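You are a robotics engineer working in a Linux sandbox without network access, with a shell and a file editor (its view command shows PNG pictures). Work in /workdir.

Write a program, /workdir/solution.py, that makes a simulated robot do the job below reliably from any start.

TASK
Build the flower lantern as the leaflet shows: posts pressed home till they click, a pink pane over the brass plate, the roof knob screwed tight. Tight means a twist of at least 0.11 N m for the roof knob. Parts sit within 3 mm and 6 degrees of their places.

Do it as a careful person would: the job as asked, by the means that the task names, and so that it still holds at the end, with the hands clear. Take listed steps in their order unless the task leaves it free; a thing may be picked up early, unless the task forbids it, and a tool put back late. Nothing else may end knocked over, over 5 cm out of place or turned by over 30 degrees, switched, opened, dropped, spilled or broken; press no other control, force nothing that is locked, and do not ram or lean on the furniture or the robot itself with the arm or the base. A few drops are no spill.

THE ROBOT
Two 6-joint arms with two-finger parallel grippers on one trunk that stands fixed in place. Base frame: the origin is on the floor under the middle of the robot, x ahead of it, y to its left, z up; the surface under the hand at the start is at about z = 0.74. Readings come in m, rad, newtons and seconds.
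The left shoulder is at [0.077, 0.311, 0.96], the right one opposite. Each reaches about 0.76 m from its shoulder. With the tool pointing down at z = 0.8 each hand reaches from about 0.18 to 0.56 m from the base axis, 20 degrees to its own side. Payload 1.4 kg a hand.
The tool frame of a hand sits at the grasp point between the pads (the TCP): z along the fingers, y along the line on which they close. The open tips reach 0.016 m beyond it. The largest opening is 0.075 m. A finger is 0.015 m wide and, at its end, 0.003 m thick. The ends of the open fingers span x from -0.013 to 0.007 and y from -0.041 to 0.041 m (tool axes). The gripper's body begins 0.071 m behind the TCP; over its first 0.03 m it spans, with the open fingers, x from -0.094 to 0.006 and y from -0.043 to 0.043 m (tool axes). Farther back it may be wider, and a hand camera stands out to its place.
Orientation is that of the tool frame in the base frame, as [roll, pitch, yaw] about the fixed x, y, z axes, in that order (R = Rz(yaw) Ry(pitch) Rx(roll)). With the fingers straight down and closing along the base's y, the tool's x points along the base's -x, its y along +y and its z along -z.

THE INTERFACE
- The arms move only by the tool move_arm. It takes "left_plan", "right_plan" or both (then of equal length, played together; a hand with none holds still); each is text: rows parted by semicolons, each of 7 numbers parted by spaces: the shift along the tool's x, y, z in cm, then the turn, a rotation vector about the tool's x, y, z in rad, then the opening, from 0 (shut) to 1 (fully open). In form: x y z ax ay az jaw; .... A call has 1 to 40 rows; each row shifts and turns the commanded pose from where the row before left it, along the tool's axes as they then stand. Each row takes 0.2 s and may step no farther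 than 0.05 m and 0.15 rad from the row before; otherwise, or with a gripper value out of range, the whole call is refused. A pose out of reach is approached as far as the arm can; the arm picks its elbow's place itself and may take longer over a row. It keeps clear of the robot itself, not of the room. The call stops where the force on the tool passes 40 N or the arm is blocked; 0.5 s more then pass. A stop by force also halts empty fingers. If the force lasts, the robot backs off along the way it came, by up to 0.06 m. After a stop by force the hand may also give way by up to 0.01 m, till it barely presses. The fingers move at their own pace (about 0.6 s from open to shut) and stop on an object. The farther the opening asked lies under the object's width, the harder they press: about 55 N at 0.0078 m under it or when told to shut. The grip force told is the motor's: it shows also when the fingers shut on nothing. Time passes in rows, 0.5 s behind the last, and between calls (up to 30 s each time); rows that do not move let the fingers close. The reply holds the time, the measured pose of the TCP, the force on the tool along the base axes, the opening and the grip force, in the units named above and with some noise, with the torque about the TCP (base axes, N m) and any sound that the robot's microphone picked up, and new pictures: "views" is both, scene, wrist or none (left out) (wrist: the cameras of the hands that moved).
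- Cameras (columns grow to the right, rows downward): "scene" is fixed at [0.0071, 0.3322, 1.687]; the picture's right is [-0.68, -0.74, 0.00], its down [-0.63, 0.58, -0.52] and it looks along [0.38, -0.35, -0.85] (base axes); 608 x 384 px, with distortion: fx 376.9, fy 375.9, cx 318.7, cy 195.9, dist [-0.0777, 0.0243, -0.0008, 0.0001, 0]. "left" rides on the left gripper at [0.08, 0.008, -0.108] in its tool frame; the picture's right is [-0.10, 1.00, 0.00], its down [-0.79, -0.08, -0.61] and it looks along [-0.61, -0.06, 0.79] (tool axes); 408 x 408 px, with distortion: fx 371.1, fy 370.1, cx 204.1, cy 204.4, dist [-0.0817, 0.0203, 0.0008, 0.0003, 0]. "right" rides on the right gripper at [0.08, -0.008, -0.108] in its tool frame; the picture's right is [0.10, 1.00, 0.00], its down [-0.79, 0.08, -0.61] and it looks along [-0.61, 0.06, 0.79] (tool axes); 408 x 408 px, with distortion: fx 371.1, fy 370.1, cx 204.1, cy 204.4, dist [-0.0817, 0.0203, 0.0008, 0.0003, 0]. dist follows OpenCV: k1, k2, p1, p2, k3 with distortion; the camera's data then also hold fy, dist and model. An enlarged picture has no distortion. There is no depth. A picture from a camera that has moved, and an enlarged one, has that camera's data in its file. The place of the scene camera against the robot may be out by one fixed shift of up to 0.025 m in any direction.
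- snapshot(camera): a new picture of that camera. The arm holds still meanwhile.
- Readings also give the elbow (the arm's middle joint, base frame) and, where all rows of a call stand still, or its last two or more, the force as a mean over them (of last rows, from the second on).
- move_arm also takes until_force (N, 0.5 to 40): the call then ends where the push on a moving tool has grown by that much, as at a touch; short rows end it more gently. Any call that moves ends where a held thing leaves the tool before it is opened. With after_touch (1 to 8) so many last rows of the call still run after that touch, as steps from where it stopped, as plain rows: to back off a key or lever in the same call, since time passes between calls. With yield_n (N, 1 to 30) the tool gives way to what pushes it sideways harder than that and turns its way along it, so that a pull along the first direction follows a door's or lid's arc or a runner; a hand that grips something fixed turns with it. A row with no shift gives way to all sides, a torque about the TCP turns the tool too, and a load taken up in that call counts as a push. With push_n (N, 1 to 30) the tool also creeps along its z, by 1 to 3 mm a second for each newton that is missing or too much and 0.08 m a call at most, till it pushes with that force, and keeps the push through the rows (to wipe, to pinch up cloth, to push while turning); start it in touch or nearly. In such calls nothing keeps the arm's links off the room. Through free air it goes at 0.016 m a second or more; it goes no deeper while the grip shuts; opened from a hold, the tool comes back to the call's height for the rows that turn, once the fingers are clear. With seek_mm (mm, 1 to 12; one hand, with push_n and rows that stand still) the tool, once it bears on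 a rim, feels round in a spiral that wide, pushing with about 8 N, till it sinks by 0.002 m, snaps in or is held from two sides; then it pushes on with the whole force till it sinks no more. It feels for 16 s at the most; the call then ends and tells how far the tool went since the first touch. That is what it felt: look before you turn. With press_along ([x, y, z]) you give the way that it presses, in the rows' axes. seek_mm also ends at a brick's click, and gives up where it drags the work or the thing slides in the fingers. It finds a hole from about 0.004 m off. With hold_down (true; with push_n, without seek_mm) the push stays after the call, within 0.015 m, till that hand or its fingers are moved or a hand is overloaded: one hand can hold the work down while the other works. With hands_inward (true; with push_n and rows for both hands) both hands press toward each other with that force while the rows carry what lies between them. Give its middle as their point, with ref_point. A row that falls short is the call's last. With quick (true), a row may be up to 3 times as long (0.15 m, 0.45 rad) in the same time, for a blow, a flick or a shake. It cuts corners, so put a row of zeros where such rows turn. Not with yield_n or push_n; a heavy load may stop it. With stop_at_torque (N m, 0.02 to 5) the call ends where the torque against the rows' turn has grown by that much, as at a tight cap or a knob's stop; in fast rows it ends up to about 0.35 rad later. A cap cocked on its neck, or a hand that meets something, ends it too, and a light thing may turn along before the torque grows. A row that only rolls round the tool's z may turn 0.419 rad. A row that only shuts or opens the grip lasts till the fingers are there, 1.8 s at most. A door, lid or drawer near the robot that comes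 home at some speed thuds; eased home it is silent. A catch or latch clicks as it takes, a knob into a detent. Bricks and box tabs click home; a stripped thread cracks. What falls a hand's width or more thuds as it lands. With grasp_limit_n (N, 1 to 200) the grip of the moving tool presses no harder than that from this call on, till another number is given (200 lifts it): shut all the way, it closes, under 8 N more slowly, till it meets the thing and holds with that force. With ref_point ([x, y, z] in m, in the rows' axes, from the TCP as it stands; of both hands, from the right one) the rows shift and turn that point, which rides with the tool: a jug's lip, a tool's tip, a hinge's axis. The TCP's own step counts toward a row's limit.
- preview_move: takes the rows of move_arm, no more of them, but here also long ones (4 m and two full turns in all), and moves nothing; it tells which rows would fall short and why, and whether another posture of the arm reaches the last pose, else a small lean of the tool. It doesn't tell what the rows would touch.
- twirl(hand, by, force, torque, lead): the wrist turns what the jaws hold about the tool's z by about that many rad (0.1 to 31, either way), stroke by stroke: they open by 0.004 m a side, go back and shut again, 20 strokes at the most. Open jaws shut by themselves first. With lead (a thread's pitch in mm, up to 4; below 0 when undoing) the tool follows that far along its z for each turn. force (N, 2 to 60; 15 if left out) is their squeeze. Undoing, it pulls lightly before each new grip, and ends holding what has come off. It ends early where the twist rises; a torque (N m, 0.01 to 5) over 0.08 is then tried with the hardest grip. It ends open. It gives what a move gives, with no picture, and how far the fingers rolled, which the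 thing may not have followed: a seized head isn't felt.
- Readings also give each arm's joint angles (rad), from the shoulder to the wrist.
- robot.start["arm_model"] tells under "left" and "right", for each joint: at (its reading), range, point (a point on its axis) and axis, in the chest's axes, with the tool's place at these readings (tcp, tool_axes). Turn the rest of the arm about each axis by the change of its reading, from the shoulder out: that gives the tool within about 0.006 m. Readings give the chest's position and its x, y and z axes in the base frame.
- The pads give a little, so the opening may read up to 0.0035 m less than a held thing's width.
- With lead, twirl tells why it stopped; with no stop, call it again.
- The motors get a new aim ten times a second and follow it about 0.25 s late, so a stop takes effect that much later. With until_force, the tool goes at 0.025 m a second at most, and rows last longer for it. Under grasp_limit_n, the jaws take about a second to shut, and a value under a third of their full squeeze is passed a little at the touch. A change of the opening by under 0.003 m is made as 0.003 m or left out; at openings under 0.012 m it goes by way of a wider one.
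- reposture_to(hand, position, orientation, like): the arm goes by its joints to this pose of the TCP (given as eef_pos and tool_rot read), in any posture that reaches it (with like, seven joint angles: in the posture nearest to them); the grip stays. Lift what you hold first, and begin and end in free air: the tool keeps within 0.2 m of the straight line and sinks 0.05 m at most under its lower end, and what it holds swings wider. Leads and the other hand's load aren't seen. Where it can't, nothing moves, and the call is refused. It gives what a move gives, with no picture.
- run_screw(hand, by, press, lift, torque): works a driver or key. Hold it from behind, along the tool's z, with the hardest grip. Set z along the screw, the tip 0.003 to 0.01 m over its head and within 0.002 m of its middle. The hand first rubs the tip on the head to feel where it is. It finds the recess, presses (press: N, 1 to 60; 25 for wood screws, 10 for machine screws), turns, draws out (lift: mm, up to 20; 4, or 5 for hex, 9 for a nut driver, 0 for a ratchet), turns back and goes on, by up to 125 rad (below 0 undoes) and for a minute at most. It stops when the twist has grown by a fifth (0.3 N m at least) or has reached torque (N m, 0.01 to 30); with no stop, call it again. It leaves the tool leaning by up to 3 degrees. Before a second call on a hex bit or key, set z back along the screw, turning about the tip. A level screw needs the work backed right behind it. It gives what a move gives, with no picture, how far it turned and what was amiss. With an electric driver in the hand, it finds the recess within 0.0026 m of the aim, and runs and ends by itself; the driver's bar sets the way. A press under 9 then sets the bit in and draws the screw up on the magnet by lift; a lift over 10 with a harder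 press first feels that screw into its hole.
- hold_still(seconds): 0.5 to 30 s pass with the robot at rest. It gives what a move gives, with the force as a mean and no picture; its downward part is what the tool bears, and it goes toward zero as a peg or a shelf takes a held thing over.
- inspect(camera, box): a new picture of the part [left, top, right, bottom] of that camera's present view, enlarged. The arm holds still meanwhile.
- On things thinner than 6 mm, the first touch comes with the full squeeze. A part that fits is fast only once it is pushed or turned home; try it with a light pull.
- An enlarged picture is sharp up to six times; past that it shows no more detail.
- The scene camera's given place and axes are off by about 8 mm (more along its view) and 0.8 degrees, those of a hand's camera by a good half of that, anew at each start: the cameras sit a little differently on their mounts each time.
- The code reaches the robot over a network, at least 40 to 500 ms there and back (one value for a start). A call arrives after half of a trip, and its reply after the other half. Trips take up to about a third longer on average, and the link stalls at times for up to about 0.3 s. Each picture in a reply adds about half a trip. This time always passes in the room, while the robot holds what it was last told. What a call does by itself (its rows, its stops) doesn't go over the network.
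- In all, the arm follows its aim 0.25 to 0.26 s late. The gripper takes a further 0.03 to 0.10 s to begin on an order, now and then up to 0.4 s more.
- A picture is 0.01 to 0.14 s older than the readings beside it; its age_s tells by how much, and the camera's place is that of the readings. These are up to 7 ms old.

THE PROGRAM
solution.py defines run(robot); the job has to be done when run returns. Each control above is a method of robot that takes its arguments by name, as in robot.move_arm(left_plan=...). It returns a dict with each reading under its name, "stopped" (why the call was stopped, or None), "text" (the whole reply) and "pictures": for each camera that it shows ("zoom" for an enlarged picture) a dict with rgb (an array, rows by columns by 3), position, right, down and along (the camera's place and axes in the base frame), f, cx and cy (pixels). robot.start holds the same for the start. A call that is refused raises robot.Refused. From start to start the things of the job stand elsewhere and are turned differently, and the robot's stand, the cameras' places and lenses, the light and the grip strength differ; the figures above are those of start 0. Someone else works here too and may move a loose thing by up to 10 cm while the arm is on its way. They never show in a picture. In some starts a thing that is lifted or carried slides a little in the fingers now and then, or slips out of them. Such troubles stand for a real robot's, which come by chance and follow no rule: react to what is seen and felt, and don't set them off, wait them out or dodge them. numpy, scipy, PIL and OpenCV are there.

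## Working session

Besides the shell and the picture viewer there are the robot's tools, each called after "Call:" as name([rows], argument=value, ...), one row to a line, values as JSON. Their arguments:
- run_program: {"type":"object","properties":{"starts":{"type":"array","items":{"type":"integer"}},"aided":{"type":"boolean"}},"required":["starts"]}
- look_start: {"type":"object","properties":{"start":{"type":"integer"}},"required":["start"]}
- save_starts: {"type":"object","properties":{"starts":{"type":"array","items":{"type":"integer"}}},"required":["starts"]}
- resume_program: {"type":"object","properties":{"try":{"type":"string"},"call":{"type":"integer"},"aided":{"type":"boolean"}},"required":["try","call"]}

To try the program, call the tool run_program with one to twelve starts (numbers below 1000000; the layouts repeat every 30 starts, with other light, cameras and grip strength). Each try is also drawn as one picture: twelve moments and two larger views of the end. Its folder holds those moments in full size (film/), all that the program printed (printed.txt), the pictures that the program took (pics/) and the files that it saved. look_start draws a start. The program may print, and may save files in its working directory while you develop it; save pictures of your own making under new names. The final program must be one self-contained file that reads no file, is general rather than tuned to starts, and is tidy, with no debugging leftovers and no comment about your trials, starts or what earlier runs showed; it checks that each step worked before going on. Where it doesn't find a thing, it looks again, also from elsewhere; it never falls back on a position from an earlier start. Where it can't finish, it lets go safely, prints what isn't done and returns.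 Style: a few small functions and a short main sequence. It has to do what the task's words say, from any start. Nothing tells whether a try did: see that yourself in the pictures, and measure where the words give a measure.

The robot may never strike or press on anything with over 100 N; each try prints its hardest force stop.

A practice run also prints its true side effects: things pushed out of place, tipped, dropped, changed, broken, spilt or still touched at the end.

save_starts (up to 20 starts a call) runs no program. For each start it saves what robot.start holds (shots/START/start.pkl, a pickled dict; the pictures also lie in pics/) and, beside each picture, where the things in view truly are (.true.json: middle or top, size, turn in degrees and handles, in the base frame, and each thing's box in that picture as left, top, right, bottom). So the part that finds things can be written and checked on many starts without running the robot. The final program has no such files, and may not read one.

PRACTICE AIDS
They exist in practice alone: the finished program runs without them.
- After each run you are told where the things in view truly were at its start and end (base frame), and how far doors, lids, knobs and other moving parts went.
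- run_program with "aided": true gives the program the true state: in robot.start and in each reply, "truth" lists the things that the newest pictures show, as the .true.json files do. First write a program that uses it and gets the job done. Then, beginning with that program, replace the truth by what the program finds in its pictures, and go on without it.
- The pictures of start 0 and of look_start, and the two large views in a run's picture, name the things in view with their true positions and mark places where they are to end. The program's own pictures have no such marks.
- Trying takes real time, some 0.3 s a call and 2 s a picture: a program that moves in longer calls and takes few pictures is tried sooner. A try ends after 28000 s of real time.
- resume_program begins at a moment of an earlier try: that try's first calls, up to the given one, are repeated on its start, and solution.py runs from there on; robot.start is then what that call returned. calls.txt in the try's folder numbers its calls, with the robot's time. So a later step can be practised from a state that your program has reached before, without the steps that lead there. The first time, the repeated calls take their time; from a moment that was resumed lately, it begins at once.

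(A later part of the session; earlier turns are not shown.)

```bash
cd /workdir; cat src/a_geom.py src/c_kit.py src/f_chain.py; cat dev/dbg.py dev/tr.py dev/x7.py
```

```text
"""Builds the flower lantern: cup and candle, posts, panes, frame, roof and knob, in the leaflet's order.

The hands' cameras fit the known shapes of the mat and the parts to the edges in their pictures. That tells where
each hand truly is, where the parts lie, and how a held part sits in the fingers. Each step is checked by sight,
touch or sound; after a trouble, the parts in doubt are looked for anew and the step is taken again.
The main sequence is STEPS, at the end of the file.
"""
import math
from contextlib import suppress
from functools import cache
from itertools import product, zip_longest

import cv2
import numpy as np
from scipy.linalg import block_diag
from scipy.ndimage import gaussian_filter1d
from scipy.spatial import ConvexHull
from scipy.spatial.transform import Rotation

MM, DEG, GAMMA = 0.001, np.pi / 180, 2.2
EX, EY, EZ = np.eye(3)


class Trouble(Exception):
    """A step did not work. The parts given with the reason may not be where they were thought to be."""

    def __init__(self, reason, *parts):
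        super().__init__(reason)
        self.parts = parts


class NoWay(Trouble):
    """No arm can make a move."""


# ---------------------------------------------------------------- geometry

def turn(vector):
    return cv2.Rodrigues(np.array(vector, float))[0]


def turn_vector(R):
    return Rotation.from_matrix(R[:3, :3]).as_rotvec()


def pose(position=(0, 0, 0), R=np.eye(3)):
    T = np.eye(4)
    T[:3, :3], T[:3, 3] = R, position
    return T


def upright(x, y, z=0.0, yaw=0.0):
    return pose([x, y, z], turn(yaw * EZ))


def inv(T):
    return pose(-T[:3, :3].T @ T[:3, 3], T[:3, :3].T)


def apply(T, points):
    return np.asarray(points, float) @ T[:3, :3].T + T[:3, 3]


def moved(T, shift):
    return pose(T[:3, 3] + shift, T[:3, :3])


def nudge(step):
    """The pose of a small step: three shifts, then a rotation vector."""
    return pose(step[:3], turn(step[3:]))


def step_of(T):
    return np.r_[T[:3, 3], turn_vector(T)]


def unit(v):
    return v / np.maximum(np.linalg.norm(v, axis=-1, keepdims=True), 1e-12)


def spread(shift_mm, turn_deg):
    return np.r_[np.broadcast_to(shift_mm, 3) * MM, np.broadcast_to(turn_deg, 3) * DEG]


def yaw_of(T):
    return np.arctan2(T[1, 0] - T[0, 1], T[0, 0] + T[1, 1])


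def lean_of(T):
    return np.arccos(np.clip(T[2, 2], -1, 1))


def wrap(angle, period):
    return (angle + period / 2) % period - period / 2


# The board's frame has its origin on the mat, midway between the two racks, x away from the robot.
GRID, GRID_START = 20 * MM, np.array([-185.15, -360.15]) * MM
MAT_MIDDLE, MAT_HALF, MAT_THICK = np.array([-45, 0]) * MM, np.array([150, 380]) * MM, 8 * MM
DECK, PITCH = 24 * MM, 45 * MM


def board_shape():
    s = Shape()
    for i in range(15):
        for j in range(37):
            corner = np.r_[GRID_START / MM + [20 * i, 20 * j], 0.1]
            for way in [EX] * (i < 14) + [EY] * (j < 36):
                s.line(corner + 3 * way, corner + 17 * way, kind=RULING, piece=20)
    s.solid(SQUARE * MAT_HALF / MM, [(1, -8), (1, 0)], MAT_MIDDLE / MM, piece=15)
    s.solid(SQUARE * [20, 112], [(1, 0), (1, 14)], (60, 240), piece=9)
    s.solid(SQUARE * [48, 108], [(1, 0), (1, 17.7)], (43.2, -240.2), piece=9)
    return s.done()


def base_shape():
    s = Shape()
    s.solid(SQUARE, [(65.8, 0), (65.8, 24)])
    for corner in SQUARE * PITCH / MM:
        s.hole(SQUARE, 10.75, 24, corner, piece=4)
    s.surface(ROUND, [(40, 24), (28.1, 24), (28.1, 30.2), (22.7, 30.2), (22.7, 24)], piece=9)
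    s.block(ROUND, (28.1, 24), (28.1, 30))
    return s.done()


def cup_shape():
    s = Shape()
    s.solid(ROUND, [(20, 0), (22, 2), (22, 20)], piece=9)
    s.hole(ROUND, 20.2, 20)
    return s.done()


def candle_shape():
    s = Shape()
    s.solid(ROUND, [(16.5, 0), (18, 1.5), (18, 44)], piece=9)
    s.solid(ROUND[::3], [(2.2, 45), (3.8, 51), (1.2, 61)], piece=9)
    return s.done()


def post_shape():
    s = Shape()
    for quarter in range(4):
        R = turn(quarter * np.pi / 2 * EZ)
        top = np.array([[9.9, -9.9, 110], [9.9, -2.5, 110], [6, -2.5, 110], [6, 2.5, 110], [9.9, 2.5, 110],
                        [9.9, 9.9, 110]]) @ R.T
        for a, b in zip(top, top[1:]):
            s.line(a, b, EZ, unit(np.cross(b - a, EZ)), piece=4)
        for corner, face, low in ((top[1], EX, 10), (top[4], EX, 10), (top[5], EY, 2)):
            s.line([*corner[:2], low], corner, R @ EX, R @ face, piece=8)
        s.line(top[0] - 108 * EZ, top[5] - 108 * EZ, R @ EX, -EZ, piece=4)
    s.block(SQUARE, (9.9, 0), (9.9, 110))
    s.solid(ROUND[::2], [(4, 110), (4, 116.2), (2.3, 118)])
    return s.done()


def pane_shape():
    s = Shape()
    s.solid(SQUARE * [38, 1.5], [(1, 0), (1, 98)])
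    return s.done()


def frame_shape():
    s = Shape()
    s.surface(SQUARE, [(32, 0), (60.8, 0), (60.8, 11), (32, 11), (32, 0), (60.8, 0)])
    for corner in SQUARE * PITCH / MM:
        s.hole(ROUND[::2], 5.2, 11, corner)
    for half, middle in (([14.4, 60.8], [46.4, 0]), ([60.8, 14.4], [0, 46.4])):
        for side in (-1, 1):
            s.block(SQUARE * half, (1, 0), (1, 11), side * np.array(middle))
    return s.done()


def roof_shape():
    s = Shape()
    s.solid(SQUARE, [(31, 0), (31, 7)], piece=15)
    s.solid(SQUARE, [(65.8, 7), (65.8, 11), (17, 41.8)])
    s.solid(ROUND, [(13.9, 41.8), (13.9, 61.6)])
    s.solid(ROUND[::2], [(3, 61.6), (3, 68.3), (2, 70)])
    return s.done()


def knob_shape():
    s = Shape()
    s.solid(ROUND, [(9, 0), (9, 10), (14, 12.3), (14, 23.7), (8.5, 28)], piece=4, smooth=True)
    s.hole(ROUND[::2], 3.5, 0, face=-EZ)
    return s.done()


def room_shape():
    """The table, and a leaning wall where the leaflet stands."""
    s = Shape()
    s.block(SQUARE, (2000, -100), (2000, -8))
    s.hull([[x, y, z] for x, z in ((172, -8), (245, 265), (400, -8), (400, 265)) for y in (-450, 450)])
    return s.done()


def stand_shape():
    """The robot's own stand and shoulders, in the robot's frame, with the margin that its arms keep from them."""
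    s = Shape()
    s.block(SQUARE * [163, 500], (1, 600), (1, 857))
    s.block(SQUARE * [120, 380], (1, 857), (1, 1000))
    return s.done()


# Along a finger: height in the tool's z, the x of its sloping edge, and its thickness.
FINGER = np.array([(16, -8, 3), (-11, -31, 7.5), (-36, -54, 18), (-60, -94, 30), (-66, -94, 30)])


def finger_outline():
    """The open fingers' outline as their own camera sees it, in the tool's frame."""
    s, toward = Shape(), unit(EX - EZ)
    for side in (-1, 1):
        corners = np.array([[7, 55.4, -36], [7, 44.9, -10.7], [7, 40.2, 16], [7, 37.5, 16], [-6.8, 37.75, 16],
                            [-43.3, 39.5, -26]]) * [1, side, 1]
        for a, b in zip(corners, corners[1:]):
            s.line(a, b, toward, toward, piece=3.5)
    return s.done()


def hand_shape(opening):
    """The hand as blocks that hide things, a little larger than it is."""
    s = Shape()
    for side in (-1, 1):
        for levels in zip(FINGER, FINGER[1:]):
            s.hull([[x, side * (opening / MM / 2 + y), z + 1.5] for z, back, thick in levels
                    for x in (8.5, back - 2) for y in (-z / 28, thick + 2)])
    s.block(SQUARE * [54, 57], (1, -101), (1, -63.5), (-44, 0))
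    s.block(SQUARE, (34, -260), (34, -101), (-44, 0))
    return s.done()


def hand_balls():
    """Balls that cover the shut hand: x, y, z, radius, and the side to which the ball goes as the hand opens."""
    balls = []
    for z in np.r_[16:-12:-4, -12:-61:-8]:
        back, thick = (np.interp(-z, -FINGER[:, 0], FINGER[:, i]) for i in (1, 2))
        balls += [[x, side * y, z, 0, side] for x in np.linspace(7, back, int((7 - back) / 7) + 2)
                  for y in (0, thick) for side in (-1, 1)]
    balls += [[x, y, z, 17, 0] for x in np.linspace(-84, -4, 6) for y in np.linspace(-42, 42, 6) for z in (-75, -95)]
    balls += [[-44, 0, z, 38, 0] for z in range(-125, -226, -25)]
    balls += [[x, 0, -116, 12, 0] for x in range(0, 71, 14)] + [[87, 0, -117, 26, 0]]
    return np.array(balls) * [MM, MM, MM, MM, 1]


HAND_BALLS = hand_balls()


# ---------------------------------------------------------------- the arms

JOINTS, OPEN = [0, 1, 3, 4, 5, 6], 0.075


def hand_pose(position, yaw, tilt):
    """Fingers down, then tilted forward about the closing line, then turned about the vertical."""
    return pose(position, turn(yaw * EZ) @ turn(-tilt * EY) @ np.diag([-1.0, 1, -1]))


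class Chain:
    """The joints of one arm, in the robot's frame."""

    def __init__(self, start, side):
        model = start["arm_model"][side]
        chest = pose(start["chest position"], Rotation.from_matrix(np.transpose(start["chest axes"])).as_matrix())
        self.zero, self.range = np.array(model["at"])[JOINTS], np.array(model["range"])[JOINTS]
        self.points = apply(chest, np.array(model["point"])[JOINTS])
        self.axes = unit(np.array(model["axis"])[JOINTS] @ chest[:3, :3].T)
        self.tool = chest @ pose(model["tcp"], Rotation.from_matrix(np.transpose(model["tool_axes"])).as_matrix())
        self.usable = self.range + [0.05, -0.05]
        self.usable[2, 0] = 0.77  # stretched farther, the arm swings long after its readings have come to rest

    def forward(self, angles):
        """The tool's pose, and a point on each joint's axis with that axis."""
        R, shift, points, axes = np.eye(3), np.zeros(3), np.empty((6, 3)), np.empty((6, 3))
        for i, angle in enumerate(angles - self.zero):
            points[i], axes[i] = R @ self.points[i] + shift, R @ self.axes[i]
            R = R @ turn(self.axes[i] * angle)
            shift = points[i] - R @ self.points[i]
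        return pose(shift, R) @ self.tool, points, axes

    def solve(self, goal, errors=0):
        """Joint angles, well inside their ranges, for a pose of the tool, and how far they fall short of it."""
        toward = goal[:2, 3] - 0.17 * goal[:2, 2] - 0.04 * goal[:2, 0] - self.points[0, :2]
        angles = np.array([np.arctan2(toward[1], toward[0]) * self.axes[0, 2], 0.6, 1.4, 0.8, 1.57, 0])
        low, high = self.usable[:, 0] - np.minimum(errors, 0), self.usable[:, 1] - np.maximum(errors, 0)
        for _ in range(25):
            T, points, axes = self.forward(angles + errors)
            miss = np.r_[goal[:3, 3] - T[:3, 3], 0.2 * cv2.Rodrigues(goal[:3, :3] @ T[:3, :3].T)[0].ravel()]
            if np.linalg.norm(miss) < 0.3 * MM:
                break
            J = np.c_[np.cross(axes, T[:3, 3] - points), 0.2 * axes].T
            step = J.T @ np.linalg.solve(J @ J.T + 2e-5 * np.eye(6), miss)
            before, angles = angles, np.clip(angles + step * min(1, 0.7 / np.abs(step).max()), low, high)
            if np.abs(angles - before).max() < 2e-4:
                break
        return angles, np.linalg.norm(miss)


class Calibration:
    """A Kalman filter for where the tool truly is on the board, given the motors' readings.

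    Its state: the joints' zero errors (6), their play (6), the sag of three joints under the arm's weight (3),
    an offset of the tool (6) and an offset of the board (6).
    """
    PLAY = np.array([0.12, 0.08, 0.08, 0.15, 0.25, 0.25]) * DEG

    def __init__(self, chain, board):
        self.chain, self.board, self.state = chain, board, np.zeros(27)
        self.P = np.diag(np.r_[np.array([0.6, 0.8, 0.8, 2, 2, 3.5]) * DEG, self.PLAY, [1 * DEG] * 3,
                               spread(1.5, 0.5), spread([150, 250, 10], [0.2, 0.2, 3])] ** 2)

    def errors(self, angles, state):
        """How far the joints truly stand from their readings."""
        T, points, axes = self.chain.forward(angles)
        weights = np.array([points[1] + points[2], points[2] + points[3], points[4] + T[:3, 3]]) / 2
        load = [np.cross(weights[i:] - points[i + 1], -EZ).sum(0) @ axes[i + 1] for i in range(3)]
        return state[:6] + state[6:12] + np.r_[0, 1.3 * state[12:15] * load, 0, 0]

    def predict(self, angles, reading, state=None):
        state = self.state if state is None else state
        true, read = (self.chain.forward(a)[0] for a in (angles + self.errors(angles, state), angles))
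        return nudge(state[21:]) @ self.board @ true @ inv(read) @ reading @ nudge(state[15:21])

    @property
    def robot_on_board(self):
        return nudge(self.state[21:]) @ self.board

    def slopes(self, angles, reading):
        back = inv(self.predict(angles, reading))
        return np.array([step_of(back @ self.predict(angles, reading, self.state + 1e-5 * one))
                         for one in np.eye(27)]).T / 1e-5

    def covariance(self, angles, reading):
        H = self.slopes(angles, reading)
        return H @ self.P @ H.T + np.diag(spread(0.15, 0.04) ** 2)

    def adopt_board(self, other):
        self.state[21:] = other.state[21:]
        self.P[21:, 21:] = other.P[21:, 21:] + np.diag(spread(2, 0.2) ** 2)

    def travelled(self, change):
        kept = np.ones(27)
        kept[6:12] = np.exp(-np.abs(change) / (1.0 * DEG) - 0.05)
        self.state, self.P = self.state * kept, self.P * np.outer(kept, kept)
        self.P[6:12, 6:12] += np.diag(self.PLAY ** 2 * (1 - kept[6:12] ** 2))

    def learn(self, angles, reading, seen, doubt):
        """Takes over a pose of the tool, with its covariance, that was fitted with this filter's as the prior."""
        before = self.state
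        for _ in range(2):
            H = self.slopes(angles, reading)
            gain = self.P @ H.T @ np.linalg.inv(H @ self.P @ H.T + np.diag(spread(0.15, 0.04) ** 2))
            miss = step_of(inv(self.predict(angles, reading)) @ seen)
            self.state = before + gain @ (miss + H @ (self.state - before))
        kept = np.eye(27) - gain @ H
        self.P = kept @ self.P @ kept.T + gain @ (doubt + np.diag(spread(0.15, 0.04) ** 2)) @ gain.T


import pickle, sys, time, os, traceback
np.set_printoptions(precision=1, suppress=True, linewidth=200)
_log = open('log.txt', 'w', buffering=1)
_G = dict(n=0, W=None, robot=None, pics=True)
def log(*a): _log.write(' '.join(map(str, a)) + '\n')
def f1(v): return ','.join(f'{x:.1f}' for x in np.ravel(v))
def sd(T): return f1(step_of(T) / spread(1, 1))
def truths(r):
    c = r['truth']; return c['things'] if isinstance(c, dict) else c
class Recorder:
    def __init__(self, robot):
        self.r, self.Refused, self.start, self.f, self.n = robot, robot.Refused, robot.start, open('rec.pkl', 'wb'), 0
        self.put('start', {}, robot.start); _G['robot'] = self; self.last = robot.start
    def put(self, name, kw, reply):
        d = dict(reply); d['pictures'] = {c: {**p, 'rgb': cv2.imencode('.png', np.ascontiguousarray(p['rgb']), [16, 1])[1]} for c, p in (reply.get('pictures') or {}).items()}
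        pickle.dump((name, kw, d), self.f); self.f.flush()
    def __getattr__(self, name):
        def call(**kw):
            reply = getattr(self.r, name)(**kw); self.put(name, kw, reply); self.n += 1; self.last = reply if 'time_s' in reply else self.last
            if reply.get('pictures'): self.lastpic = reply
            extra = [l for l in reply['text'].split('\n') if not l.startswith(('stops so far', 'time_s', 'left_', 'right_', 'chest', 'left joints', 'right joints', 'truth')) and name not in ('snapshot', 'inspect')]
            if extra or reply['stopped']: log(f'    c{self.n}', name, {k: v for k, v in kw.items() if 'plan' not in k and k != 'press_along'}, ' | '.join(extra)[:600 if name == 'twirl' else 200])
            return reply
        return call
def overlay(fit, view):
    im = (255 * (view.rgb[..., ::-1] / 255.) ** 0.7).astype(np.uint8).copy()
    for e in fit.edges:
        if e.view is not view: continue
        s = e.thing.shape
        a, b = (view.project(apply(e.thing.T, s.middle[e.index] + t * s.half[e.index])) for t in (-.5, .5))
        for p, q, m in zip(a, b, e.miss):
            c = (0, 255, 0) if abs(m) < 1 else (0, 0, 255) if np.isfinite(m) else (255, 128, 0)
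            cv2.line(im, tuple((p * 16).astype(int)), tuple((q * 16).astype(int)), c, 1, cv2.LINE_AA, 4)
    return im
def dump_state(W):
    allt = [W.board] + W.posts + W.panes + W.loose + W.arms
    ix = lambda t: None if t is None else allt.index(t)
    return dict(parts=[(None if p.local is None else p.local.copy(), ix(p.holder), (p.name, getattr(p, 'clicked', 0), getattr(p, 'fitted', 0), (p.seat.local, ix(p.seat.holder), p.seat.depth) if hasattr(p, 'seat') else None)) for p in allt], stand=W.stand.local,
                arms=[dict(state=a.calibration.state.copy(), P=a.calibration.P.copy(), mount=a.mount, jaw=a.jaw, held=ix(a.held), located=a.located, angles=a.angles, reading=a.reading, opening=a.opening) for a in W.arms])
def load_state(W, st):
    allt = [W.board] + W.posts + W.panes + W.loose + W.arms
    for p, (local, h, name) in zip(allt, st['parts']): p.local, p.holder, p.clicked = local, None if h is None else allt[h], name[1] is True
    for p, (local, h, name) in zip(allt, st['parts']):
        if len(name) > 2 and name[3]: p.fitted, p.seat = name[2], Seat(name[3][0], None if name[3][1] is None else allt[name[3][1]], name[3][2] / MM)
    for a, d in zip(W.arms, st['arms']):
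        a.calibration.state, a.calibration.P = d['state'], d['P']; a.held = None if d['held'] is None else allt[d['held']]
        for k in ('mount', 'jaw', 'located', 'angles', 'reading', 'opening'): setattr(a, k, d[k])
        a.shape = hand_shape(a.opening); a.errors = a.calibration.errors(a.angles, a.calibration.state)
_states = open('states.pkl', 'wb')
def checkpoint(W, tag):
    pickle.dump((_G['robot'].n, tag, dump_state(W)), _states); _states.flush()
def read_states(run):
    out = []
    with open(f'/workdir/runs/{run}/states.pkl', 'rb') as f:
        while True:
            try: out.append(pickle.load(f))
            except EOFError: return out
def resumed(robot, run, call):
    with open(f'/workdir/runs/{run}/rec.pkl', 'rb') as f: st = pickle.load(f)[2]
    st['pictures'] = {c: {**p, 'rgb': cv2.imdecode(p['rgb'], 1)} for c, p in st['pictures'].items()}
    now, robot.start = robot.start, st; robot.n = call
    robot.f.seek(0); robot.f.truncate()
    with open(f'/workdir/runs/{run}/rec.pkl', 'rb') as f:
        for i in range(call + 1):
            r = pickle.load(f)
            if 'left_opening' in r[2]: now = robot.last = r[2]
            pickle.dump(r if i == 0 else (r[0], r[1], {**r[2], 'pictures': {}}), robot.f)
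    W = World(robot); load_state(W, [s for n, t, s in read_states(run) if n == call][-1])
    for a in W.arms: a.read(now)
    if W.base.holder is None: W.base.local = upright(*W.base.T[:2, 3], 0, yaw_of(W.base.T))
    return W
_look = World.look
def look(self, arm, *a, **k):
    _G['W'] = self; checkpoint(self, 'look'); c = _G['robot'].n; fit = _look(self, arm, *a, **k); _G['n'] += 1
    who = sys._getframe(1).f_code.co_name
    views = fit.views
    if _G['pics']:
        for i, v in enumerate(views): cv2.imwrite(f'n{c:04d}{"abcde"[i]}.jpg', overlay(fit, v))
    sup = lambda *t: '%d/%d' % fit.support(*t)
    log(f'  n{c:04d}', who, arm.side[0], 'board', sup(self.board), '' if fit.anchored else 'ADRIFT', sd(inv(fit.expected[0]) @ arm.local),
        *[f'| {p.name} {sup(p)} {sd(inv(e) @ p.local)}' for p, e in list(zip(fit.nodes, fit.expected))[1:]])
    return fit
World.look = look
_settle = World.settle
def settle(self, views, part, guesses):
    a = part.T; s = _settle(self, views, part, guesses)
    if not isinstance(part.holder, Arm) and sys._getframe(1).f_code.co_name != 'locate': log('  settled', part.name, f'{s:.2f}', sd(inv(a) @ part.T))
    return s
World.settle = settle
def traced(name, after=None, before=None):
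    fn = globals()[name]
    def wrapper(*a, **k):
        if before: before(*a, **k)
        out = fn(*a, **k)
        if after: after(out, *a, **k)
        return out
    globals()[name] = wrapper
def seat_err(part, seat): return sd(inv(part.nearest_turn(seat.T)) @ part.T)
def tilt_of(T): return np.arctan2(-T[2, 0], -T[2, 2]) / DEG
traced('next_move', lambda o, W, p, g, *a: log('  chose', o[0].side, '' if o[2] is g else 'REST', 'tilt', f1(tilt_of(o[1])), f1(o[1][:3, 3] / MM), 'headings', f1([heading(p.T @ o[1]) / DEG, heading(o[3] @ o[1]) / DEG])))
traced('put_in', lambda o, W, p, s, *a, **k: log('  FINAL', p.name, seat_err(p, s)), lambda W, p, *a, **k: (checkpoint(W, p.name), log('==', p.name, 'c', _G['robot'].n, 't', _G['robot'].last['time_s'])))
traced('align', lambda o, W, arm, s: log('  aligned', seat_err(arm.held, s), f1(arm.force)))
def _pd(o, arm, force, s, **k):
    if arm.held and _G.get('seat'): log('  pushed', force, seat_err(arm.held, _G['seat']), f1(arm.force))
traced('push_down', _pd)
traced('carry', None, lambda W, p, seat, *a, **k: _G.update(seat=seat))
traced('set_down', None, lambda W, arm, seat, *a, **k: _G.update(seat=seat))
traced('enter', lambda o, W, arm, s, *a: log('  entered', seat_err(arm.held, s), f1(arm.force)))
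traced('sink', lambda o, W, arm, s: log('  sunk', seat_err(arm.held, s), f1(arm.force)))
traced('pick', lambda o, W, arm, p, g, r: log('  picked', o, arm.opening, sd(inv(g) @ inv(p.local))))
traced('press_home', None, lambda W, p, seat: (_G.update(seat=seat), checkpoint(W, 'press')))
def _fh(W, arm, view, *a, **k): _G['fh'] = arm.held.local
def _fh2(o, W, arm, view, *a, **k):
    d = step_of(inv(_G['fh']) @ arm.held.local) / spread(1, 1)
    if np.abs(d).max() > .6: log('  SHIFTED', f1(d))
traced('follow_hold', _fh2, _fh)
traced('locate', lambda o, W, views, p, seats: log('  located', p.name, f'lead {o[0]:.2f} {o[1]:.2f}', len(views), 'on', getattr(p.holder, 'name', None), f1(apply(p.T, p.centre) / MM), 'lean', f1(lean_of(p.T) / DEG), 'yaw', f1(yaw_of(p.T) / DEG)))
traced('showing', lambda o, W, v, t, p, *a: log('  showing', p.name, f'{o:.2f}'))
traced('recover', None, lambda W, ps: ps and (checkpoint(W, 'recover'), log('  FIND', [p.name for p in ps], 'c', _G['robot'].n)))
traced('set_aside', None, lambda W, p, *a, **k: (checkpoint(W, p.name), log('== aside', p.name, 'c', _G['robot'].n)))
def print(*a, _print=print, **k): _print(*a, **k); log('  SAID', *a, 'c', _G['robot'].n)
traced('regrip', lambda o, W, arm, k, s: log('  gap', f1(o / MM), 'roof', f1(yaw_of(W.roof.local) / DEG), 'base', sd(W.base.T)))
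traced('roll', lambda o, arm, k, a, *r, **kw: kw and log('  rolled', f1(a / DEG), o, arm.reply[arm.side + '_moment'], f1(arm.force)))
RESUME = None
def _wrap(name, fn):
    def step(W):
        log('#####', name, 'c', _G['robot'].n, 'cpu', round(time.process_time()), 'real', round(time.time() - _T0))
        try: fn(W)
        except Trouble: raise
        except BaseException: log(traceback.format_exc()); raise
        checkpoint(W, name)
    return step
STEPS = {name: _wrap(name, fn) for name, fn in STEPS.items()}
_run, _T0 = run, time.time()
def run(robot):
    global World
    robot = Recorder(robot)
    if RESUME:
        W = resumed(robot, *RESUME[:2]); World = lambda robot: W
        for name in list(STEPS)[:RESUME[2]]: del STEPS[name]
    _run(robot); log('END c', robot.n, 'cpu', round(time.process_time()), 'real', round(time.time() - _T0))
```

```bash
cd /workdir/dev; cat all.sh t18.py t75.py; ls -t /tmp/*.txt /tmp/*.log 2>/dev/null | head; ls -t | head -20
```

```text
export OMP_NUM_THREADS=1; (timeout 575 python3 $1 $(seq 0 2 28) > /tmp/a.txt 2>&1 &  timeout 575 python3 $1 $(seq 1 2 29) > /tmp/b.txt 2>&1; wait); cat /tmp/a.txt /tmp/b.txt | sed 's/post://g; s/pane://g'
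from fake import *
import traceback
_nm=common.next_move
def nm(W,p,seat,*a):
    o=_nm(W,p,seat,*a); print(f' {p.name[:4]}:{o[0].side[0]}{tilt_of(o[3]@o[1]):.0f}'+('' if o[2] is seat else '*%.0f,%.0f'%tuple(o[3][:2,3]*100)),end='',flush=True); return o
common.next_move=nm
for s in map(int,sys.argv[1:]):
    W,R=fake_world(s); t=time.time(); print(s,end='')
    if s==10: W.knob.local=W.knob.local@pose([0,0,.028],turn(np.pi*EX))
    if s==19: W.candle.local=W.candle.local@pose([0,0,.018],turn(np.pi/2*EY))@pose([0,0,-.025])
    try:
        for f in list(STEPS.values())[1:]: f(W)
        for a in W.arms: stand_clear(W,a)
    except Trouble as e: print(' !!',e,end='')
    print(' |',f1(W.base.T[:2,3]/MM),R.n,R.rows,f'{R.short:.3f} {time.time()-t:.0f}s',flush=True)
from fake import *
import fake
_nm=common.next_move
def nm(W,p,seat,*a):
    o=_nm(W,p,seat,*a); print(f'{p.name[:4]}:{o[0].side[0]}{tilt_of(o[3]@o[1]):.0f}'+('' if o[2] is seat else '*'),'from',f1(p.T[:2,3]/MM),'to',f1(o[3][:2,3]/MM),'head',f1(heading(p.T@o[1])/DEG),f1(heading(o[3]@o[1])/DEG)); return o
common.next_move=nm
W,R=fake_world(29)
off=np.array([.493,-.1])
W.base.local=upright(.359-off[0],-.129-off[1]); W.knob.local=upright(float(sys.argv[1])-off[0],float(sys.argv[2])-off[1])
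for p,(x,y) in zip(W.posts,[(1,-1),(1,1),(-1,-1),(-1,1)]): p.holder,p.local=W.base,upright(x*PITCH,y*PITCH,.014)
for p,(x,y) in zip(W.panes,[(1,0),(0,1),(-1,0),(0,-1)]): p.holder,p.local=W.base,upright(x*PITCH,y*PITCH,DECK,x*np.pi/2)
W.cup.holder,W.cup.local=W.base,upright(0,0,DECK); W.candle.holder,W.candle.local=W.cup,upright(0,0,.004)
W.frame.holder,W.frame.local=W.base,upright(0,0,.124); W.roof.holder,W.roof.local=W.frame,upright(0,0,.004)
_mv=Fake.move_arm
def mv(self,**kw):
    s='left' if 'left_plan' in kw else 'right'; T=self.T[s]; arm=W.arms[s=='right']; B=arm.calibration.robot_on_board; out=[]
    for r in kw[s+'_plan'].split(';'):
        r=np.array([float(x) for x in r.split()]); T=T@nudge(r[:6]*[.01,.01,.01,1,1,1])
        q,e=self.C[s].solve(T); _,J,_=self.C[s].forward(q); J=apply(B,J)
        seg=lambda a,b: gaps(np.linspace(a,b,20),W.roof).min()
        hb=gaps(apply(B@T,HAND_BALLS[:,:3]),W.roof)-HAND_BALLS[:,3]
        out.append([seg(J[1],J[2]),seg(J[2],J[3]),seg(J[3],J[4]),hb.min(),hb.argmin()/1000,*(B@T)[:3,3]])
    out=np.array(out)/MM
    if len(out)>2: print('  ',s[0],len(out),'upper,fore,wrist,hand',f1(out[:,:4].min(0)),'ball',HAND_BALLS[int(round(out[out[:,3].argmin(),4]))][:3]/MM,'end',f1(out[-1,5:]))
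    return _mv(self,**kw)
Fake.move_arm=mv
seat = Seat(upright(0, 0, 61.6 * MM), W.roof, 8.4, bite=1.2, swing=95 * DEG)
carry(W,W.knob,seat,last_holds=holds([[12]],[0]))
/tmp/a.txt
/tmp/b.txt
/tmp/log.txt
t18.py
t75.py
t74.py
t73.py
eps
__pycache__
unused.py
t72.py
t71.py
t70.py
t68.py
fake.py
t67.py
t66.py
tr.py
seq0.pkl
seq1.pkl
t64.py
t59.py
t65.py
```

```bash
cd /workdir; cat runs/052_start329/printed.txt; ls runs/052_start329; cat dev/t73.py dev/t74.py; df -h /workdir | tail -1
```

```text
Trying again, as the knob is not where it was.
Trying again, as the roof is not where it was.
Trying again, as the roof is not where it was.
Trying again, as the roof is not where it was.
Stopped, as the roof is not where it was. Not done: knob.
calls.txt
film.png
printed.txt
solution.py
import glob,re,sys
for f in sorted(sum([glob.glob(f'/workdir/runs/{p}*/log.txt') for p in sys.argv[1:]],[])):
    L=open(f).read().split('\n'); inpost=False; cur=None
    for l in L:
        if l.startswith('#####'): inpost='posts' in l
        if not inpost: continue
        if 'chose' in l: cur=dict(ch=' '.join(l.split()[1:]),al=0,push=[])
        if cur and 'aligned' in l: cur['al']+=1
        if cur and 'pushed' in l: cur['push'].append(','.join(l.split()[2].split(',')[:3]))
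        if cur and ('entered' in l or 'SAID' in l):
            print(f.split('/')[-2][4:],cur['ch'].split('headings')[0][:38].ljust(38),cur['al'],' | '.join(cur['push'])[:110], 'SAID' if 'SAID' in l else ''); cur=None
import glob,re,sys,collections
D=collections.defaultdict(list)
for f in sorted(sum([glob.glob(f'/workdir/runs/{p}*/log.txt') for p in sys.argv[1:]],[])):
    L=open(f).read().split('\n'); part=None; cur=None
    for l in L:
        if l.startswith('== '): part=l.split()[1] if 'aside' not in l else 'aside-'+l.split()[2]
        if l.startswith('##### knob'): part='knob'
        if 'chose' in l:
            w=l.split(); cur=dict(key=(part,w[1],'REST' if 'REST' in l else '',round(float(w[w.index('tilt')+1])/10)*10),al=0,drift=0)
        if cur and 'aligned' in l: cur['al']+=1
        if cur and 'pushed' in l: cur['drift']=max(cur['drift'],*(abs(float(v)) for v in l.split()[2].split(',')[:2]))
        if cur and ('sunk' in l or 'SAID' in l or part=='knob' and 'entered' in l):
            if 'SAID' not in l or cur['al']: D[cur['key']].append(f"{cur['al']}{'!' if 'SAID' in l else ''}/{cur['drift']:.0f}")
            cur=None
for k in sorted(D): print(*k,len(D[k]),':',' '.join(sorted(D[k],reverse=True))[:150])
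/dev/vda        252G  5.0G   77G   7% /
```

```bash
cd /workdir/dev; cat /tmp/a.txt /tmp/b.txt | sed 's/post://g; s/pane://g' | sort -n | cut -c1-230; python3 t74.py 049 050 051 052
```

```text
0 cup:l30 cand:r10 base:r10 l30*-15,15 r10 l20 l20*-15,15 r10 l10 r10 r10 r10 r10 knob:r30 fram:l20 roof:r10 knob:r-0 | -125.0,-34.3 322 2291 0.000 41s
1 cup:r50 cand:r10 knob:l10 base:r10 r40*5,3 r20 l20 l20*-3,26 l-20 l10 r10 r10 r10 r10 fram:r10 roof:r10 knob:l-0*-15,15 knob:r-0 | -125.0,-34.3 329 2322 0.000 57s
2 cup:l10 cand:l10 roof:l40 knob:r10 base:l20 l10*-7,-5 r20 l20 l10*-7,-5 r20 l20 r20 r10 r10 r10 fram:l20 roof:l30 knob:r-0 | -125.0,-234.3 333 2367 0.000 26s
3 cup:r10 cand:r20 knob:r10 base:r10 l20*-7,10 r20 l20 l20*-7,10 r20 l10 r10 r10 r10 r10 fram:l20 roof:r10 knob:r-0 | -125.0,-84.3 321 2253 0.000 23s
4 cup:l20 cand:l20 roof:r20 knob:r10 base:r20 l30*3,0 r-20 l20 l10*-1,5 l-20 l10 r10 r10 r10 r10 fram:l20 roof:r20 knob:r-0 | -125.0,-134.3 332 2417 0.000 56s
5 cup:r20 cand:r10 base:r10 l20*-15,10 r10 l20 l20*-15,10 r10 l10 r10 r10 r10 r10 knob:r30 fram:l20 roof:r10 knob:r-0 | -125.0,-84.3 321 2286 0.000 41s
6 cup:l10 cand:l10 knob:l10 base:l10 l20 l10 l10 l10 r10 r10 r10 r10 fram:l10 roof:r10 knob:r-0 | -125.0,-113.9 295 2106 0.000 17s
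7 cup:r10 cand:r10 base:r10 l20 l10 l10 l10 r10 r10 r10 r10 fram:l10 roof:r10 knob:r-0 | -125.0,-13.9 285 2059 0.000 15s
8 cup:r10 cand:l40 base:r10 l20*-11,10 r10 l20 l20*-11,10 r10 l10 r10 r10 r10 r10 fram:l20 roof:r10 knob:r-0 | -125.0,-84.3 312 2256 0.000 22s
9 cup:r10 cand:l20 knob:r-0 base:r10 l20 l10 l10 l10 r10 r10 r10 r10 fram:l10 roof:r10 knob:r-0 | -125.0,-13.9 298 2159 0.000 18s
10 cup:r10 cand:l30 base:r10 knob:r40*5,8 knob:r50*-3,19 knob:r10*-10,-30 knob:r50 l20 l10 l10 l10 r10 r10 r10 r10 fram:l10 roof:r10 knob:r-0 | -125.0,36.1 325 2358 0.000 94s
11 cup:l10 cand:l10 knob:l10 base:l10 l20 l10 l10 l10 r10 r10 r10 r10 fram:l10 roof:r10 knob:r-0 | -125.0,-113.9 295 2080 0.000 16s
12 cup:r10 cand:r10 knob:r10 base:r10 l30*-15,15 r10 l20 l20*-15,15 r10 l10 r10 r10 r10 r10 fram:l20 roof:r10 knob:r-0 | -125.0,-34.3 321 2259 0.000 19s
13 cup:r10 cand:r10 knob:r10 base:r10 l30*-15,15 r10 l20 l20*-15,15 r10 l10 r10 r10 r10 r10 fram:l20 roof:r10 knob:r-0 | -125.0,-34.3 321 2270 0.000 19s
14 cup:l10 cand:l20 knob:r-0 base:r10 l20 l10 l10 l10 r10 r10 r10 r10 fram:l10 roof:r10 knob:r-0 | -125.0,-63.9 297 2160 0.000 22s
15 cup:l20 cand:l20 roof:r20 knob:r10 base:r20 l30*3,0 r-20 l20 l10*-1,5 l-20 l10 r10 r10 r10 r10 fram:l20 roof:r20 knob:r-0 | -125.0,-134.3 332 2407 0.000 56s
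16 cup:r10 cand:l30 knob:r-0 base:r10 l20*-7,10 r20 l20 l20*-7,10 r20 l10 r10 r10 r10 r10 fram:l20 roof:r10 knob:r-0 | -125.0,-84.3 323 2307 0.000 22s
17 cup:l-10 cand:r10 knob:l10 base:r10 l20 l10 l10 l10 r10 r10 r10 r10 fram:l10 roof:r10 knob:r-0 | -125.0,-13.9 299 2195 0.000 18s
18 cup:r40 cand:r10 base:r10 r30*-16,25 r10 l30*-16,25 r10 l30*-16,25 r10 l20 r10 r10 r10 r20 fram:r-0 roof:r10 knob:r-0 | -125.0,65.7 319 2295 0.000 21s
19 cup:r-0 cand:l-50*-15,15 cand:r10 knob:l10 base:r10 l30*-7,15 r20 l20 l20*-7,15 r20 l10 r10 r10 r10 r10 fram:l20 roof:r10 knob:r-0 | -125.0,-34.3 336 2399 0.014 24s
20 cup:l10 cand:l10 roof:r40 base:l20 l20*-15,0 r10 l20 l10*-15,0 r10 l10 r20 r10 r10 r10 fram:l20 roof:l30 knob:r-0 | -125.0,-184.3 322 2325 0.000 23s
21 cup:r10 cand:r10 knob:r10 base:r10 l30*-5,14 r20 l20 l20*-5,14 r20 l10 r10 r10 r10 r10 fram:l20 roof:r10 knob:r-0 | -125.0,-34.3 321 2223 0.000 21s
22 cup:r10 cand:l30 knob:r30 base:r10 l30*-7,15 r20 l20 l20*-7,15 r20 l10 r10 r10 r10 r10 fram:l20 roof:r10 knob:r-0 | -125.0,-34.3 323 2291 0.000 23s
23 cup:r20 cand:l30 base:r10 l30*-15,15 r10 l20 l20*-15,15 r10 l10 r10 r10 r10 r10 fram:l20 roof:r10 knob:r-0 | -125.0,-34.3 312 2262 0.000 20s
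24 cup:r10 cand:r10 knob:r10 base:r10 l30*-15,15 r10 l20 l20*-15,15 r10 l10 r10 r10 r10 r10 fram:l20 roof:r10 knob:r-0 | -125.0,-34.3 321 2246 0.000 19s
25 cup:r10 cand:r10 knob:r10 base:r10 r30*-16,25 r10 l30*-16,25 r10 l30*-16,25 r10 l20 r10 r10 r10 r20 fram:r20 roof:r10 knob:r-0 | -125.0,65.7 330 2354 0.000 23s
26 cup:r20 cand:l20 roof:r10 base:r20 l20*-11,9 r20 l20 l10*-11,9 r20 l10 r10 r10 r10 r10 fram:l20 roof:r10 knob:r-0 | -125.0,-134.3 323 2287 0.000 23s
27 cup:r40 cand:r20 knob:r10 base:r10 l20 l10 l10 l10 r10 r10 r10 r10 fram:l10 roof:r10 knob:r-0 | -125.0,36.1 297 2150 0.000 18s
28 cup:l-10 cand:l10 knob:l10 base:l10 l20 l10 l10 l10 r10 r10 r10 r10 fram:l10 roof:r10 knob:r-0 | -125.0,-163.9 295 2098 0.000 17s
29 cup:r-0 cand:r10 knob:l10 base:r10 l30*-7,15 r20 l20 l20*-7,15 r20 l10 r10 r10 r10 r10 fram:l20 roof:r10 knob:r-0 | -125.0,-34.3 323 2298 0.014 22s
aside-frame left  30 1 : 0/5
aside-frame left  40 1 : 0/11
aside-knob left  0 1 : 0/1
aside-knob left  10 5 : 0/1 0/1 0/1 0/1 0/1
aside-knob right  -30 1 : 0/1
aside-knob right  0 2 : 0/1 0/1
aside-knob right  10 18 : 0/1 0/1 0/1 0/1 0/1 0/1 0/1 0/1 0/1 0/1 0/1 0/1 0/1 0/0 0/0 0/0 0/0 0/0
aside-knob right  30 2 : 0/1 0/1
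aside-knob right  50 1 : 0/7
aside-knob right REST -140 1 : 0/3
aside-knob right REST 100 1 : 0/1
aside-knob right REST 140 1 : 0/3
aside-pane right  10 1 : 0/1
aside-post right  0 1 : 0/0
aside-roof left  30 1 : 0/2
aside-roof left  40 2 : 0/20 0/20
aside-roof right  10 3 : 0/2 0/1 0/1
base left  10 3 : 0/1 0/0 0/0
base left  20 3 : 0/2 0/2 0/2
base right  10 27 : 0/2 0/2 0/2 0/2 0/2 0/2 0/1 0/1 0/1 0/1 0/1 0/1 0/1 0/1 0/1 0/1 0/1 0/1 0/1 0/1 0/1 0/1 0/1 0/0 0/0 0/0 0/0
base right  20 3 : 0/2 0/1 0/1
candle left  10 6 : 1/1 1/1 1/1 1/1 1/1 1/0
candle left  20 3 : 1/1 1/1 1/0
candle left  30 7 : 1/2 1/2 1/1 1/1 1/1 1/1 1/0
candle left  40 1 : 1/2
candle right  10 16 : 1/1 1/1 1/1 1/1 1/1 1/1 1/1 1/1 1/1 1/1 1/1 1/1 1/0 1/0 1/0 1/0
candle right  20 3 : 1/1 1/1 1/0
cup left  10 6 : 5/2 1/1 1/1 1/0 1/0 1/0
cup left  20 2 : 1/1 1/0
cup left  30 1 : 1/1
cup right  0 3 : 1/1 1/1 1/0
cup right  10 18 : 1/2 1/1 1/1 1/1 1/1 1/1 1/1 1/1 1/1 1/1 1/1 1/1 1/0 1/0 1/0 1/0 1/0 1/0
cup right  20 2 : 1/1 1/1
cup right  40 3 : 2/4 1/0 1/0
cup right  50 1 : 1/1
frame left  10 11 : 1/1 1/1 1/1 1/1 1/1 1/1 1/1 1/1 1/0 1/0 1/0
frame left  20 12 : 5!/3 1/2 1/1 1/1 1/1 1/1 1/1 1/1 1/1 1/0 1/0 1/0
frame left  30 6 : 5!/4 5!/4 1/1 1/1 1/1 1/0
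frame left REST 30 1 : 0/2
frame right  0 2 : 1/1 1/0
frame right  10 2 : 5!/3 1/0
frame right  20 2 : 5!/6 1/0
knob left REST -80 1 : 0/11
knob left REST 0 1 : 0/1
knob left REST 20 1 : 0/1
knob left REST 50 1 : 0/8
knob right  0 32 : 1/206 1/2 1/2 1/2 1/2 1/179 1/174 1/1 1/1 1/1 1/1 1/1 1/1 1/1 1/1 1/1 1/1 1/1 1/1 1/1 1/1 1/1 1/1 1/1 1/1 1/1 1/1 1/1 1/0 1/0 1/0 1/0
pane right  10 139 : 5!/2 5!/2 5!/2 5!/1 5!/1 5!/1 5!/1 5!/1 5!/0 5!/0 4/1 2/2 1/2 1/1 1/1 1/1 1/1 1/1 1/1 1/1 1/1 1/1 1/1 1/1 1/1 1/1 1/1 1/1 1/1 1/1 1/1 1/1 1/1 1/1 1/1 
pane right  20 6 : 1/1 1/1 1/1 1/1 1/1 1/1
pane right  30 1 : 1/2
post left  10 43 : 2/1 1/2 1/1 1/1 1/1 1/1 1/1 1/1 1/1 1/1 1/1 1/1 1/1 1/1 1/1 1/1 1/1 1/1 1/1 1/1 1/1 1/1 1/1 1/1 1/1 1/1 1/1 1/1 1/1 1/0 1/0 1/0 1/0 1/0 1/0 1/0 1/0 1/
post left  20 42 : 4/1 2/2 2/1 2/1 1/2 1/2 1/2 1/2 1/1 1/1 1/1 1/1 1/1 1/1 1/1 1/1 1/1 1/1 1/1 1/1 1/1 1/1 1/1 1/1 1/1 1/1 1/1 1/1 1/1 1/1 1/1 1/1 1/1 1/1 1/1 1/1 1/1 1/
post left  30 31 : 3/4 2/2 2/2 2/1 2/1 2/1 2/1 2/1 2/1 2/1 1/2 1/1 1/1 1/1 1/1 1/1 1/1 1/1 1/1 1/1 1/1 1/1 1/1 1/1 1/1 1/1 1/1 1/1 1/0 1/0 1/0
post left  40 13 : 5/4 4/5 4/4 3/5 3/3 3/3 3/2 2/3 2/3 2/2 2/1 1/1 1/0
post left  50 4 : 3/6 3/6 3/6 1/2
post left REST 20 4 : 0/2 0/1 0/0 0/0
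post right  10 2 : 1/1 1/1
post right  20 3 : 1/2 1/1 1/1
post right  30 3 : 3/3 2/1 1/2
post right  40 2 : 2/6 2/3
post right  50 2 : 1/6 1/10
roof left  30 3 : 1/1 1/1 1/0
roof right  10 28 : 1/1 1/1 1/1 1/1 1/1 1/1 1/1 1/1 1/1 1/1 1/1 1/1 1/1 1/1 1/1 1/1 1/1 1/1 1/1 1/1 1/1 1/1 1/0 1/0 1/0 1/0 1/0 1/0
```

```bash
cd /workdir/dev; python3 t73.py 050 051 | grep -E "tilt (3|4|5)" | cut -c1-170 | head -50; grep -h -B3 -A12 "REST" ../runs/05[01]*/log.txt | grep -v "^  n0" | cut -c1-150 | head -10
```

```text
start102 right tilt 50.0 -6.9,0.0,71.6          1 3.9,0.3,9.8 | 3.7,-0.5,7.8 | 6.4,-0.3,-1.3 
start102 left tilt 30.0 -4.5,0.0,73.4           1 -1.2,0.1,1.3 | -1.3,0.1,0.0 
start102 left tilt 30.0 -4.5,0.0,73.4           2 -0.2,-0.5,7.5 | -0.4,-0.9,1.3 | 0.1,-1.1,0.3 
start103 left tilt 30.0 -4.5,0.0,73.4           1 -0.6,-0.3,2.1 | -0.7,-0.3,-1.2 
start105 left tilt 40.0 -5.8,0.0,72.8           3 1.2,-2.6,8.5 | 3.4,-0.4,7.8 | -0.3,-1.3,1.4 | 1.3,-1.4,-0.3 
start105 left tilt 30.0 -4.5,0.0,73.4           2 0.7,-0.7,8.3 | -0.3,0.1,0.2 
start106 left tilt 50.0 -6.9,0.0,71.6           3 1.7,-1.0,6.5 | 6.5,2.9,6.0 | 3.1,2.1,-3.0 
start106 left tilt 30.0 -4.5,0.0,73.4           1 -0.4,-0.0,3.7 | 0.5,-0.4,0.3 
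start106 left tilt 30.0 -4.5,0.0,73.4           1 -0.6,-0.6,0.5 
start108 right tilt 30.0 -4.5,0.0,73.4          1 -1.5,-1.0,5.7 | -1.0,-0.6,-0.3 
start108 left tilt 30.0 -4.5,0.0,73.4           1 -1.0,-0.7,3.6 | -0.5,-0.6,-0.0 
start108 left tilt 30.0 -4.5,0.0,73.4           1 -0.5,-0.6,4.3 | -0.0,-0.2,-0.5 
start110 left tilt 40.0 -5.8,0.0,72.8           3 0.8,-3.2,7.2 | 3.2,-1.1,9.1 | 0.5,-1.1,0.9 | 2.9,-0.5,1.8 
start110 left tilt 30.0 -4.5,0.0,73.4           1 -1.1,-0.7,3.9 | -0.6,-0.9,0.3 
start111 left tilt 40.0 -5.8,0.0,72.8           3 0.1,-2.0,7.3 | 4.7,-0.2,8.6 | 0.6,-1.1,1.2 | 1.4,-1.1,-0.5 
start111 left tilt 30.0 -4.5,0.0,73.4           1 -1.3,0.1,4.3 | -0.3,-0.2,0.5 
start112 right tilt 50.0 -6.9,0.0,71.6          1 5.4,-0.7,8.9 | 7.7,0.1,8.6 | 7.0,-1.0,6.4 
start112 left tilt 30.0 -4.5,0.0,73.4           2 1.8,-1.7,9.7 | 1.2,-0.5,0.7 | 1.8,0.1,-0.6 
start112 left tilt 30.0 -4.5,0.0,73.4           1 -0.2,-0.5,0.4 
start114 left tilt 40.0 -5.8,0.0,72.8           4 -0.1,-1.1,7.3 | 3.6,-0.7,8.7 | 2.8,-0.7,8.1 | 1.2,-1.2,-0.1 
start114 left tilt 30.0 -4.5,0.0,73.4           2 -1.1,-0.6,6.8 | 0.3,-0.8,0.3 
start115 right tilt 30.0 -4.5,0.0,73.4          3 0.2,-0.2,9.2 | 1.9,1.2,9.1 | 3.1,0.2,-0.0 
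start115 left tilt 30.0 -4.5,0.0,73.4           3 0.8,-1.1,8.8 | 3.5,-1.7,8.4 | 0.0,-0.3,-0.1 | 0.7,-0.3,-0.1 
start115 left tilt 30.0 -4.5,0.0,73.4           1 -0.7,0.1,1.0 
start120 right tilt 40.0 -5.8,0.0,72.8          2 1.5,0.3,9.1 | 1.9,-0.0,9.4 | 1.5,-0.2,9.1 | -5.9,0.1,0.1 
start121 left tilt 30.0 -4.5,0.0,59.4           1 -0.1,-0.5,0.5 | 0.7,-1.7,-1.2 
start122 left tilt 40.0 -5.8,0.0,72.8           5 -0.1,-1.6,6.9 | 3.6,-0.3,9.0 | 3.3,-1.6,7.8 | 4.2,0.2,8.4 | 1.5,-0.7,0.6 
start123 left tilt 40.0 -5.8,0.0,72.8           2 0.0,-1.3,7.4 | -0.2,-0.9,-0.4 | 0.3,-0.9,-0.8 
start123 left tilt 30.0 -4.5,0.0,73.4           1 0.5,-0.5,-0.2 | 1.1,-0.8,-1.0 
start124 left tilt 40.0 -5.8,0.0,72.8           2 -0.0,-1.9,8.1 | -0.9,-0.0,0.2 
start124 left tilt 30.0 -4.5,0.0,73.4           1 -0.8,-0.2,3.1 | -0.8,-0.6,0.0 
start125 left tilt 40.0 -5.8,0.0,72.8           3 1.5,-2.2,8.0 | 2.5,1.2,8.1 | 1.4,-0.6,1.3 | 2.3,-0.3,-0.7 
start125 left tilt 30.0 -4.5,0.0,73.4           2 0.0,-1.3,8.1 | -0.5,0.9,0.9 
start128 left tilt 50.0 -6.9,0.0,71.6           1 -0.3,-1.5,1.6 | -0.0,-1.7,-1.1 
start128 left tilt 30.0 -4.5,0.0,73.4           1 -1.4,0.4,2.4 | -1.2,0.4,1.0 | -1.1,0.2,0.9 
start128 left tilt 30.0 -4.5,0.0,73.4           1 -0.6,-0.6,1.1 | -1.1,-0.6,0.3 
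== post c 254 t 391.0
  FINAL post 0.1,-0.1,0.1,-0.0,0.0,0.0
== post c 254 t 391.0
  chose left REST tilt 19.5 -2.7,-0.0,74.5 headings 0.2,0.2
  pushed 5 -0.3,-0.5,-1.0,0.1,0.2,0.1 -3.5,1.5,6.7
  sunk -0.3,-0.5,-1.0,0.1,0.2,0.1 -3.5,1.5,6.7
  settled post 0.88 0.1,0.6,0.8,-0.0,-0.0,0.4
  chose right  tilt 20.0 -3.1,-0.0,73.4 headings 0.3,-0.1
  settled post 0.93 -0.3,-0.1,-0.1,-0.1,0.4,-0.6
  SHIFTED 0.6,-0.1,-0.1,-0.0,-0.1,-0.0
```

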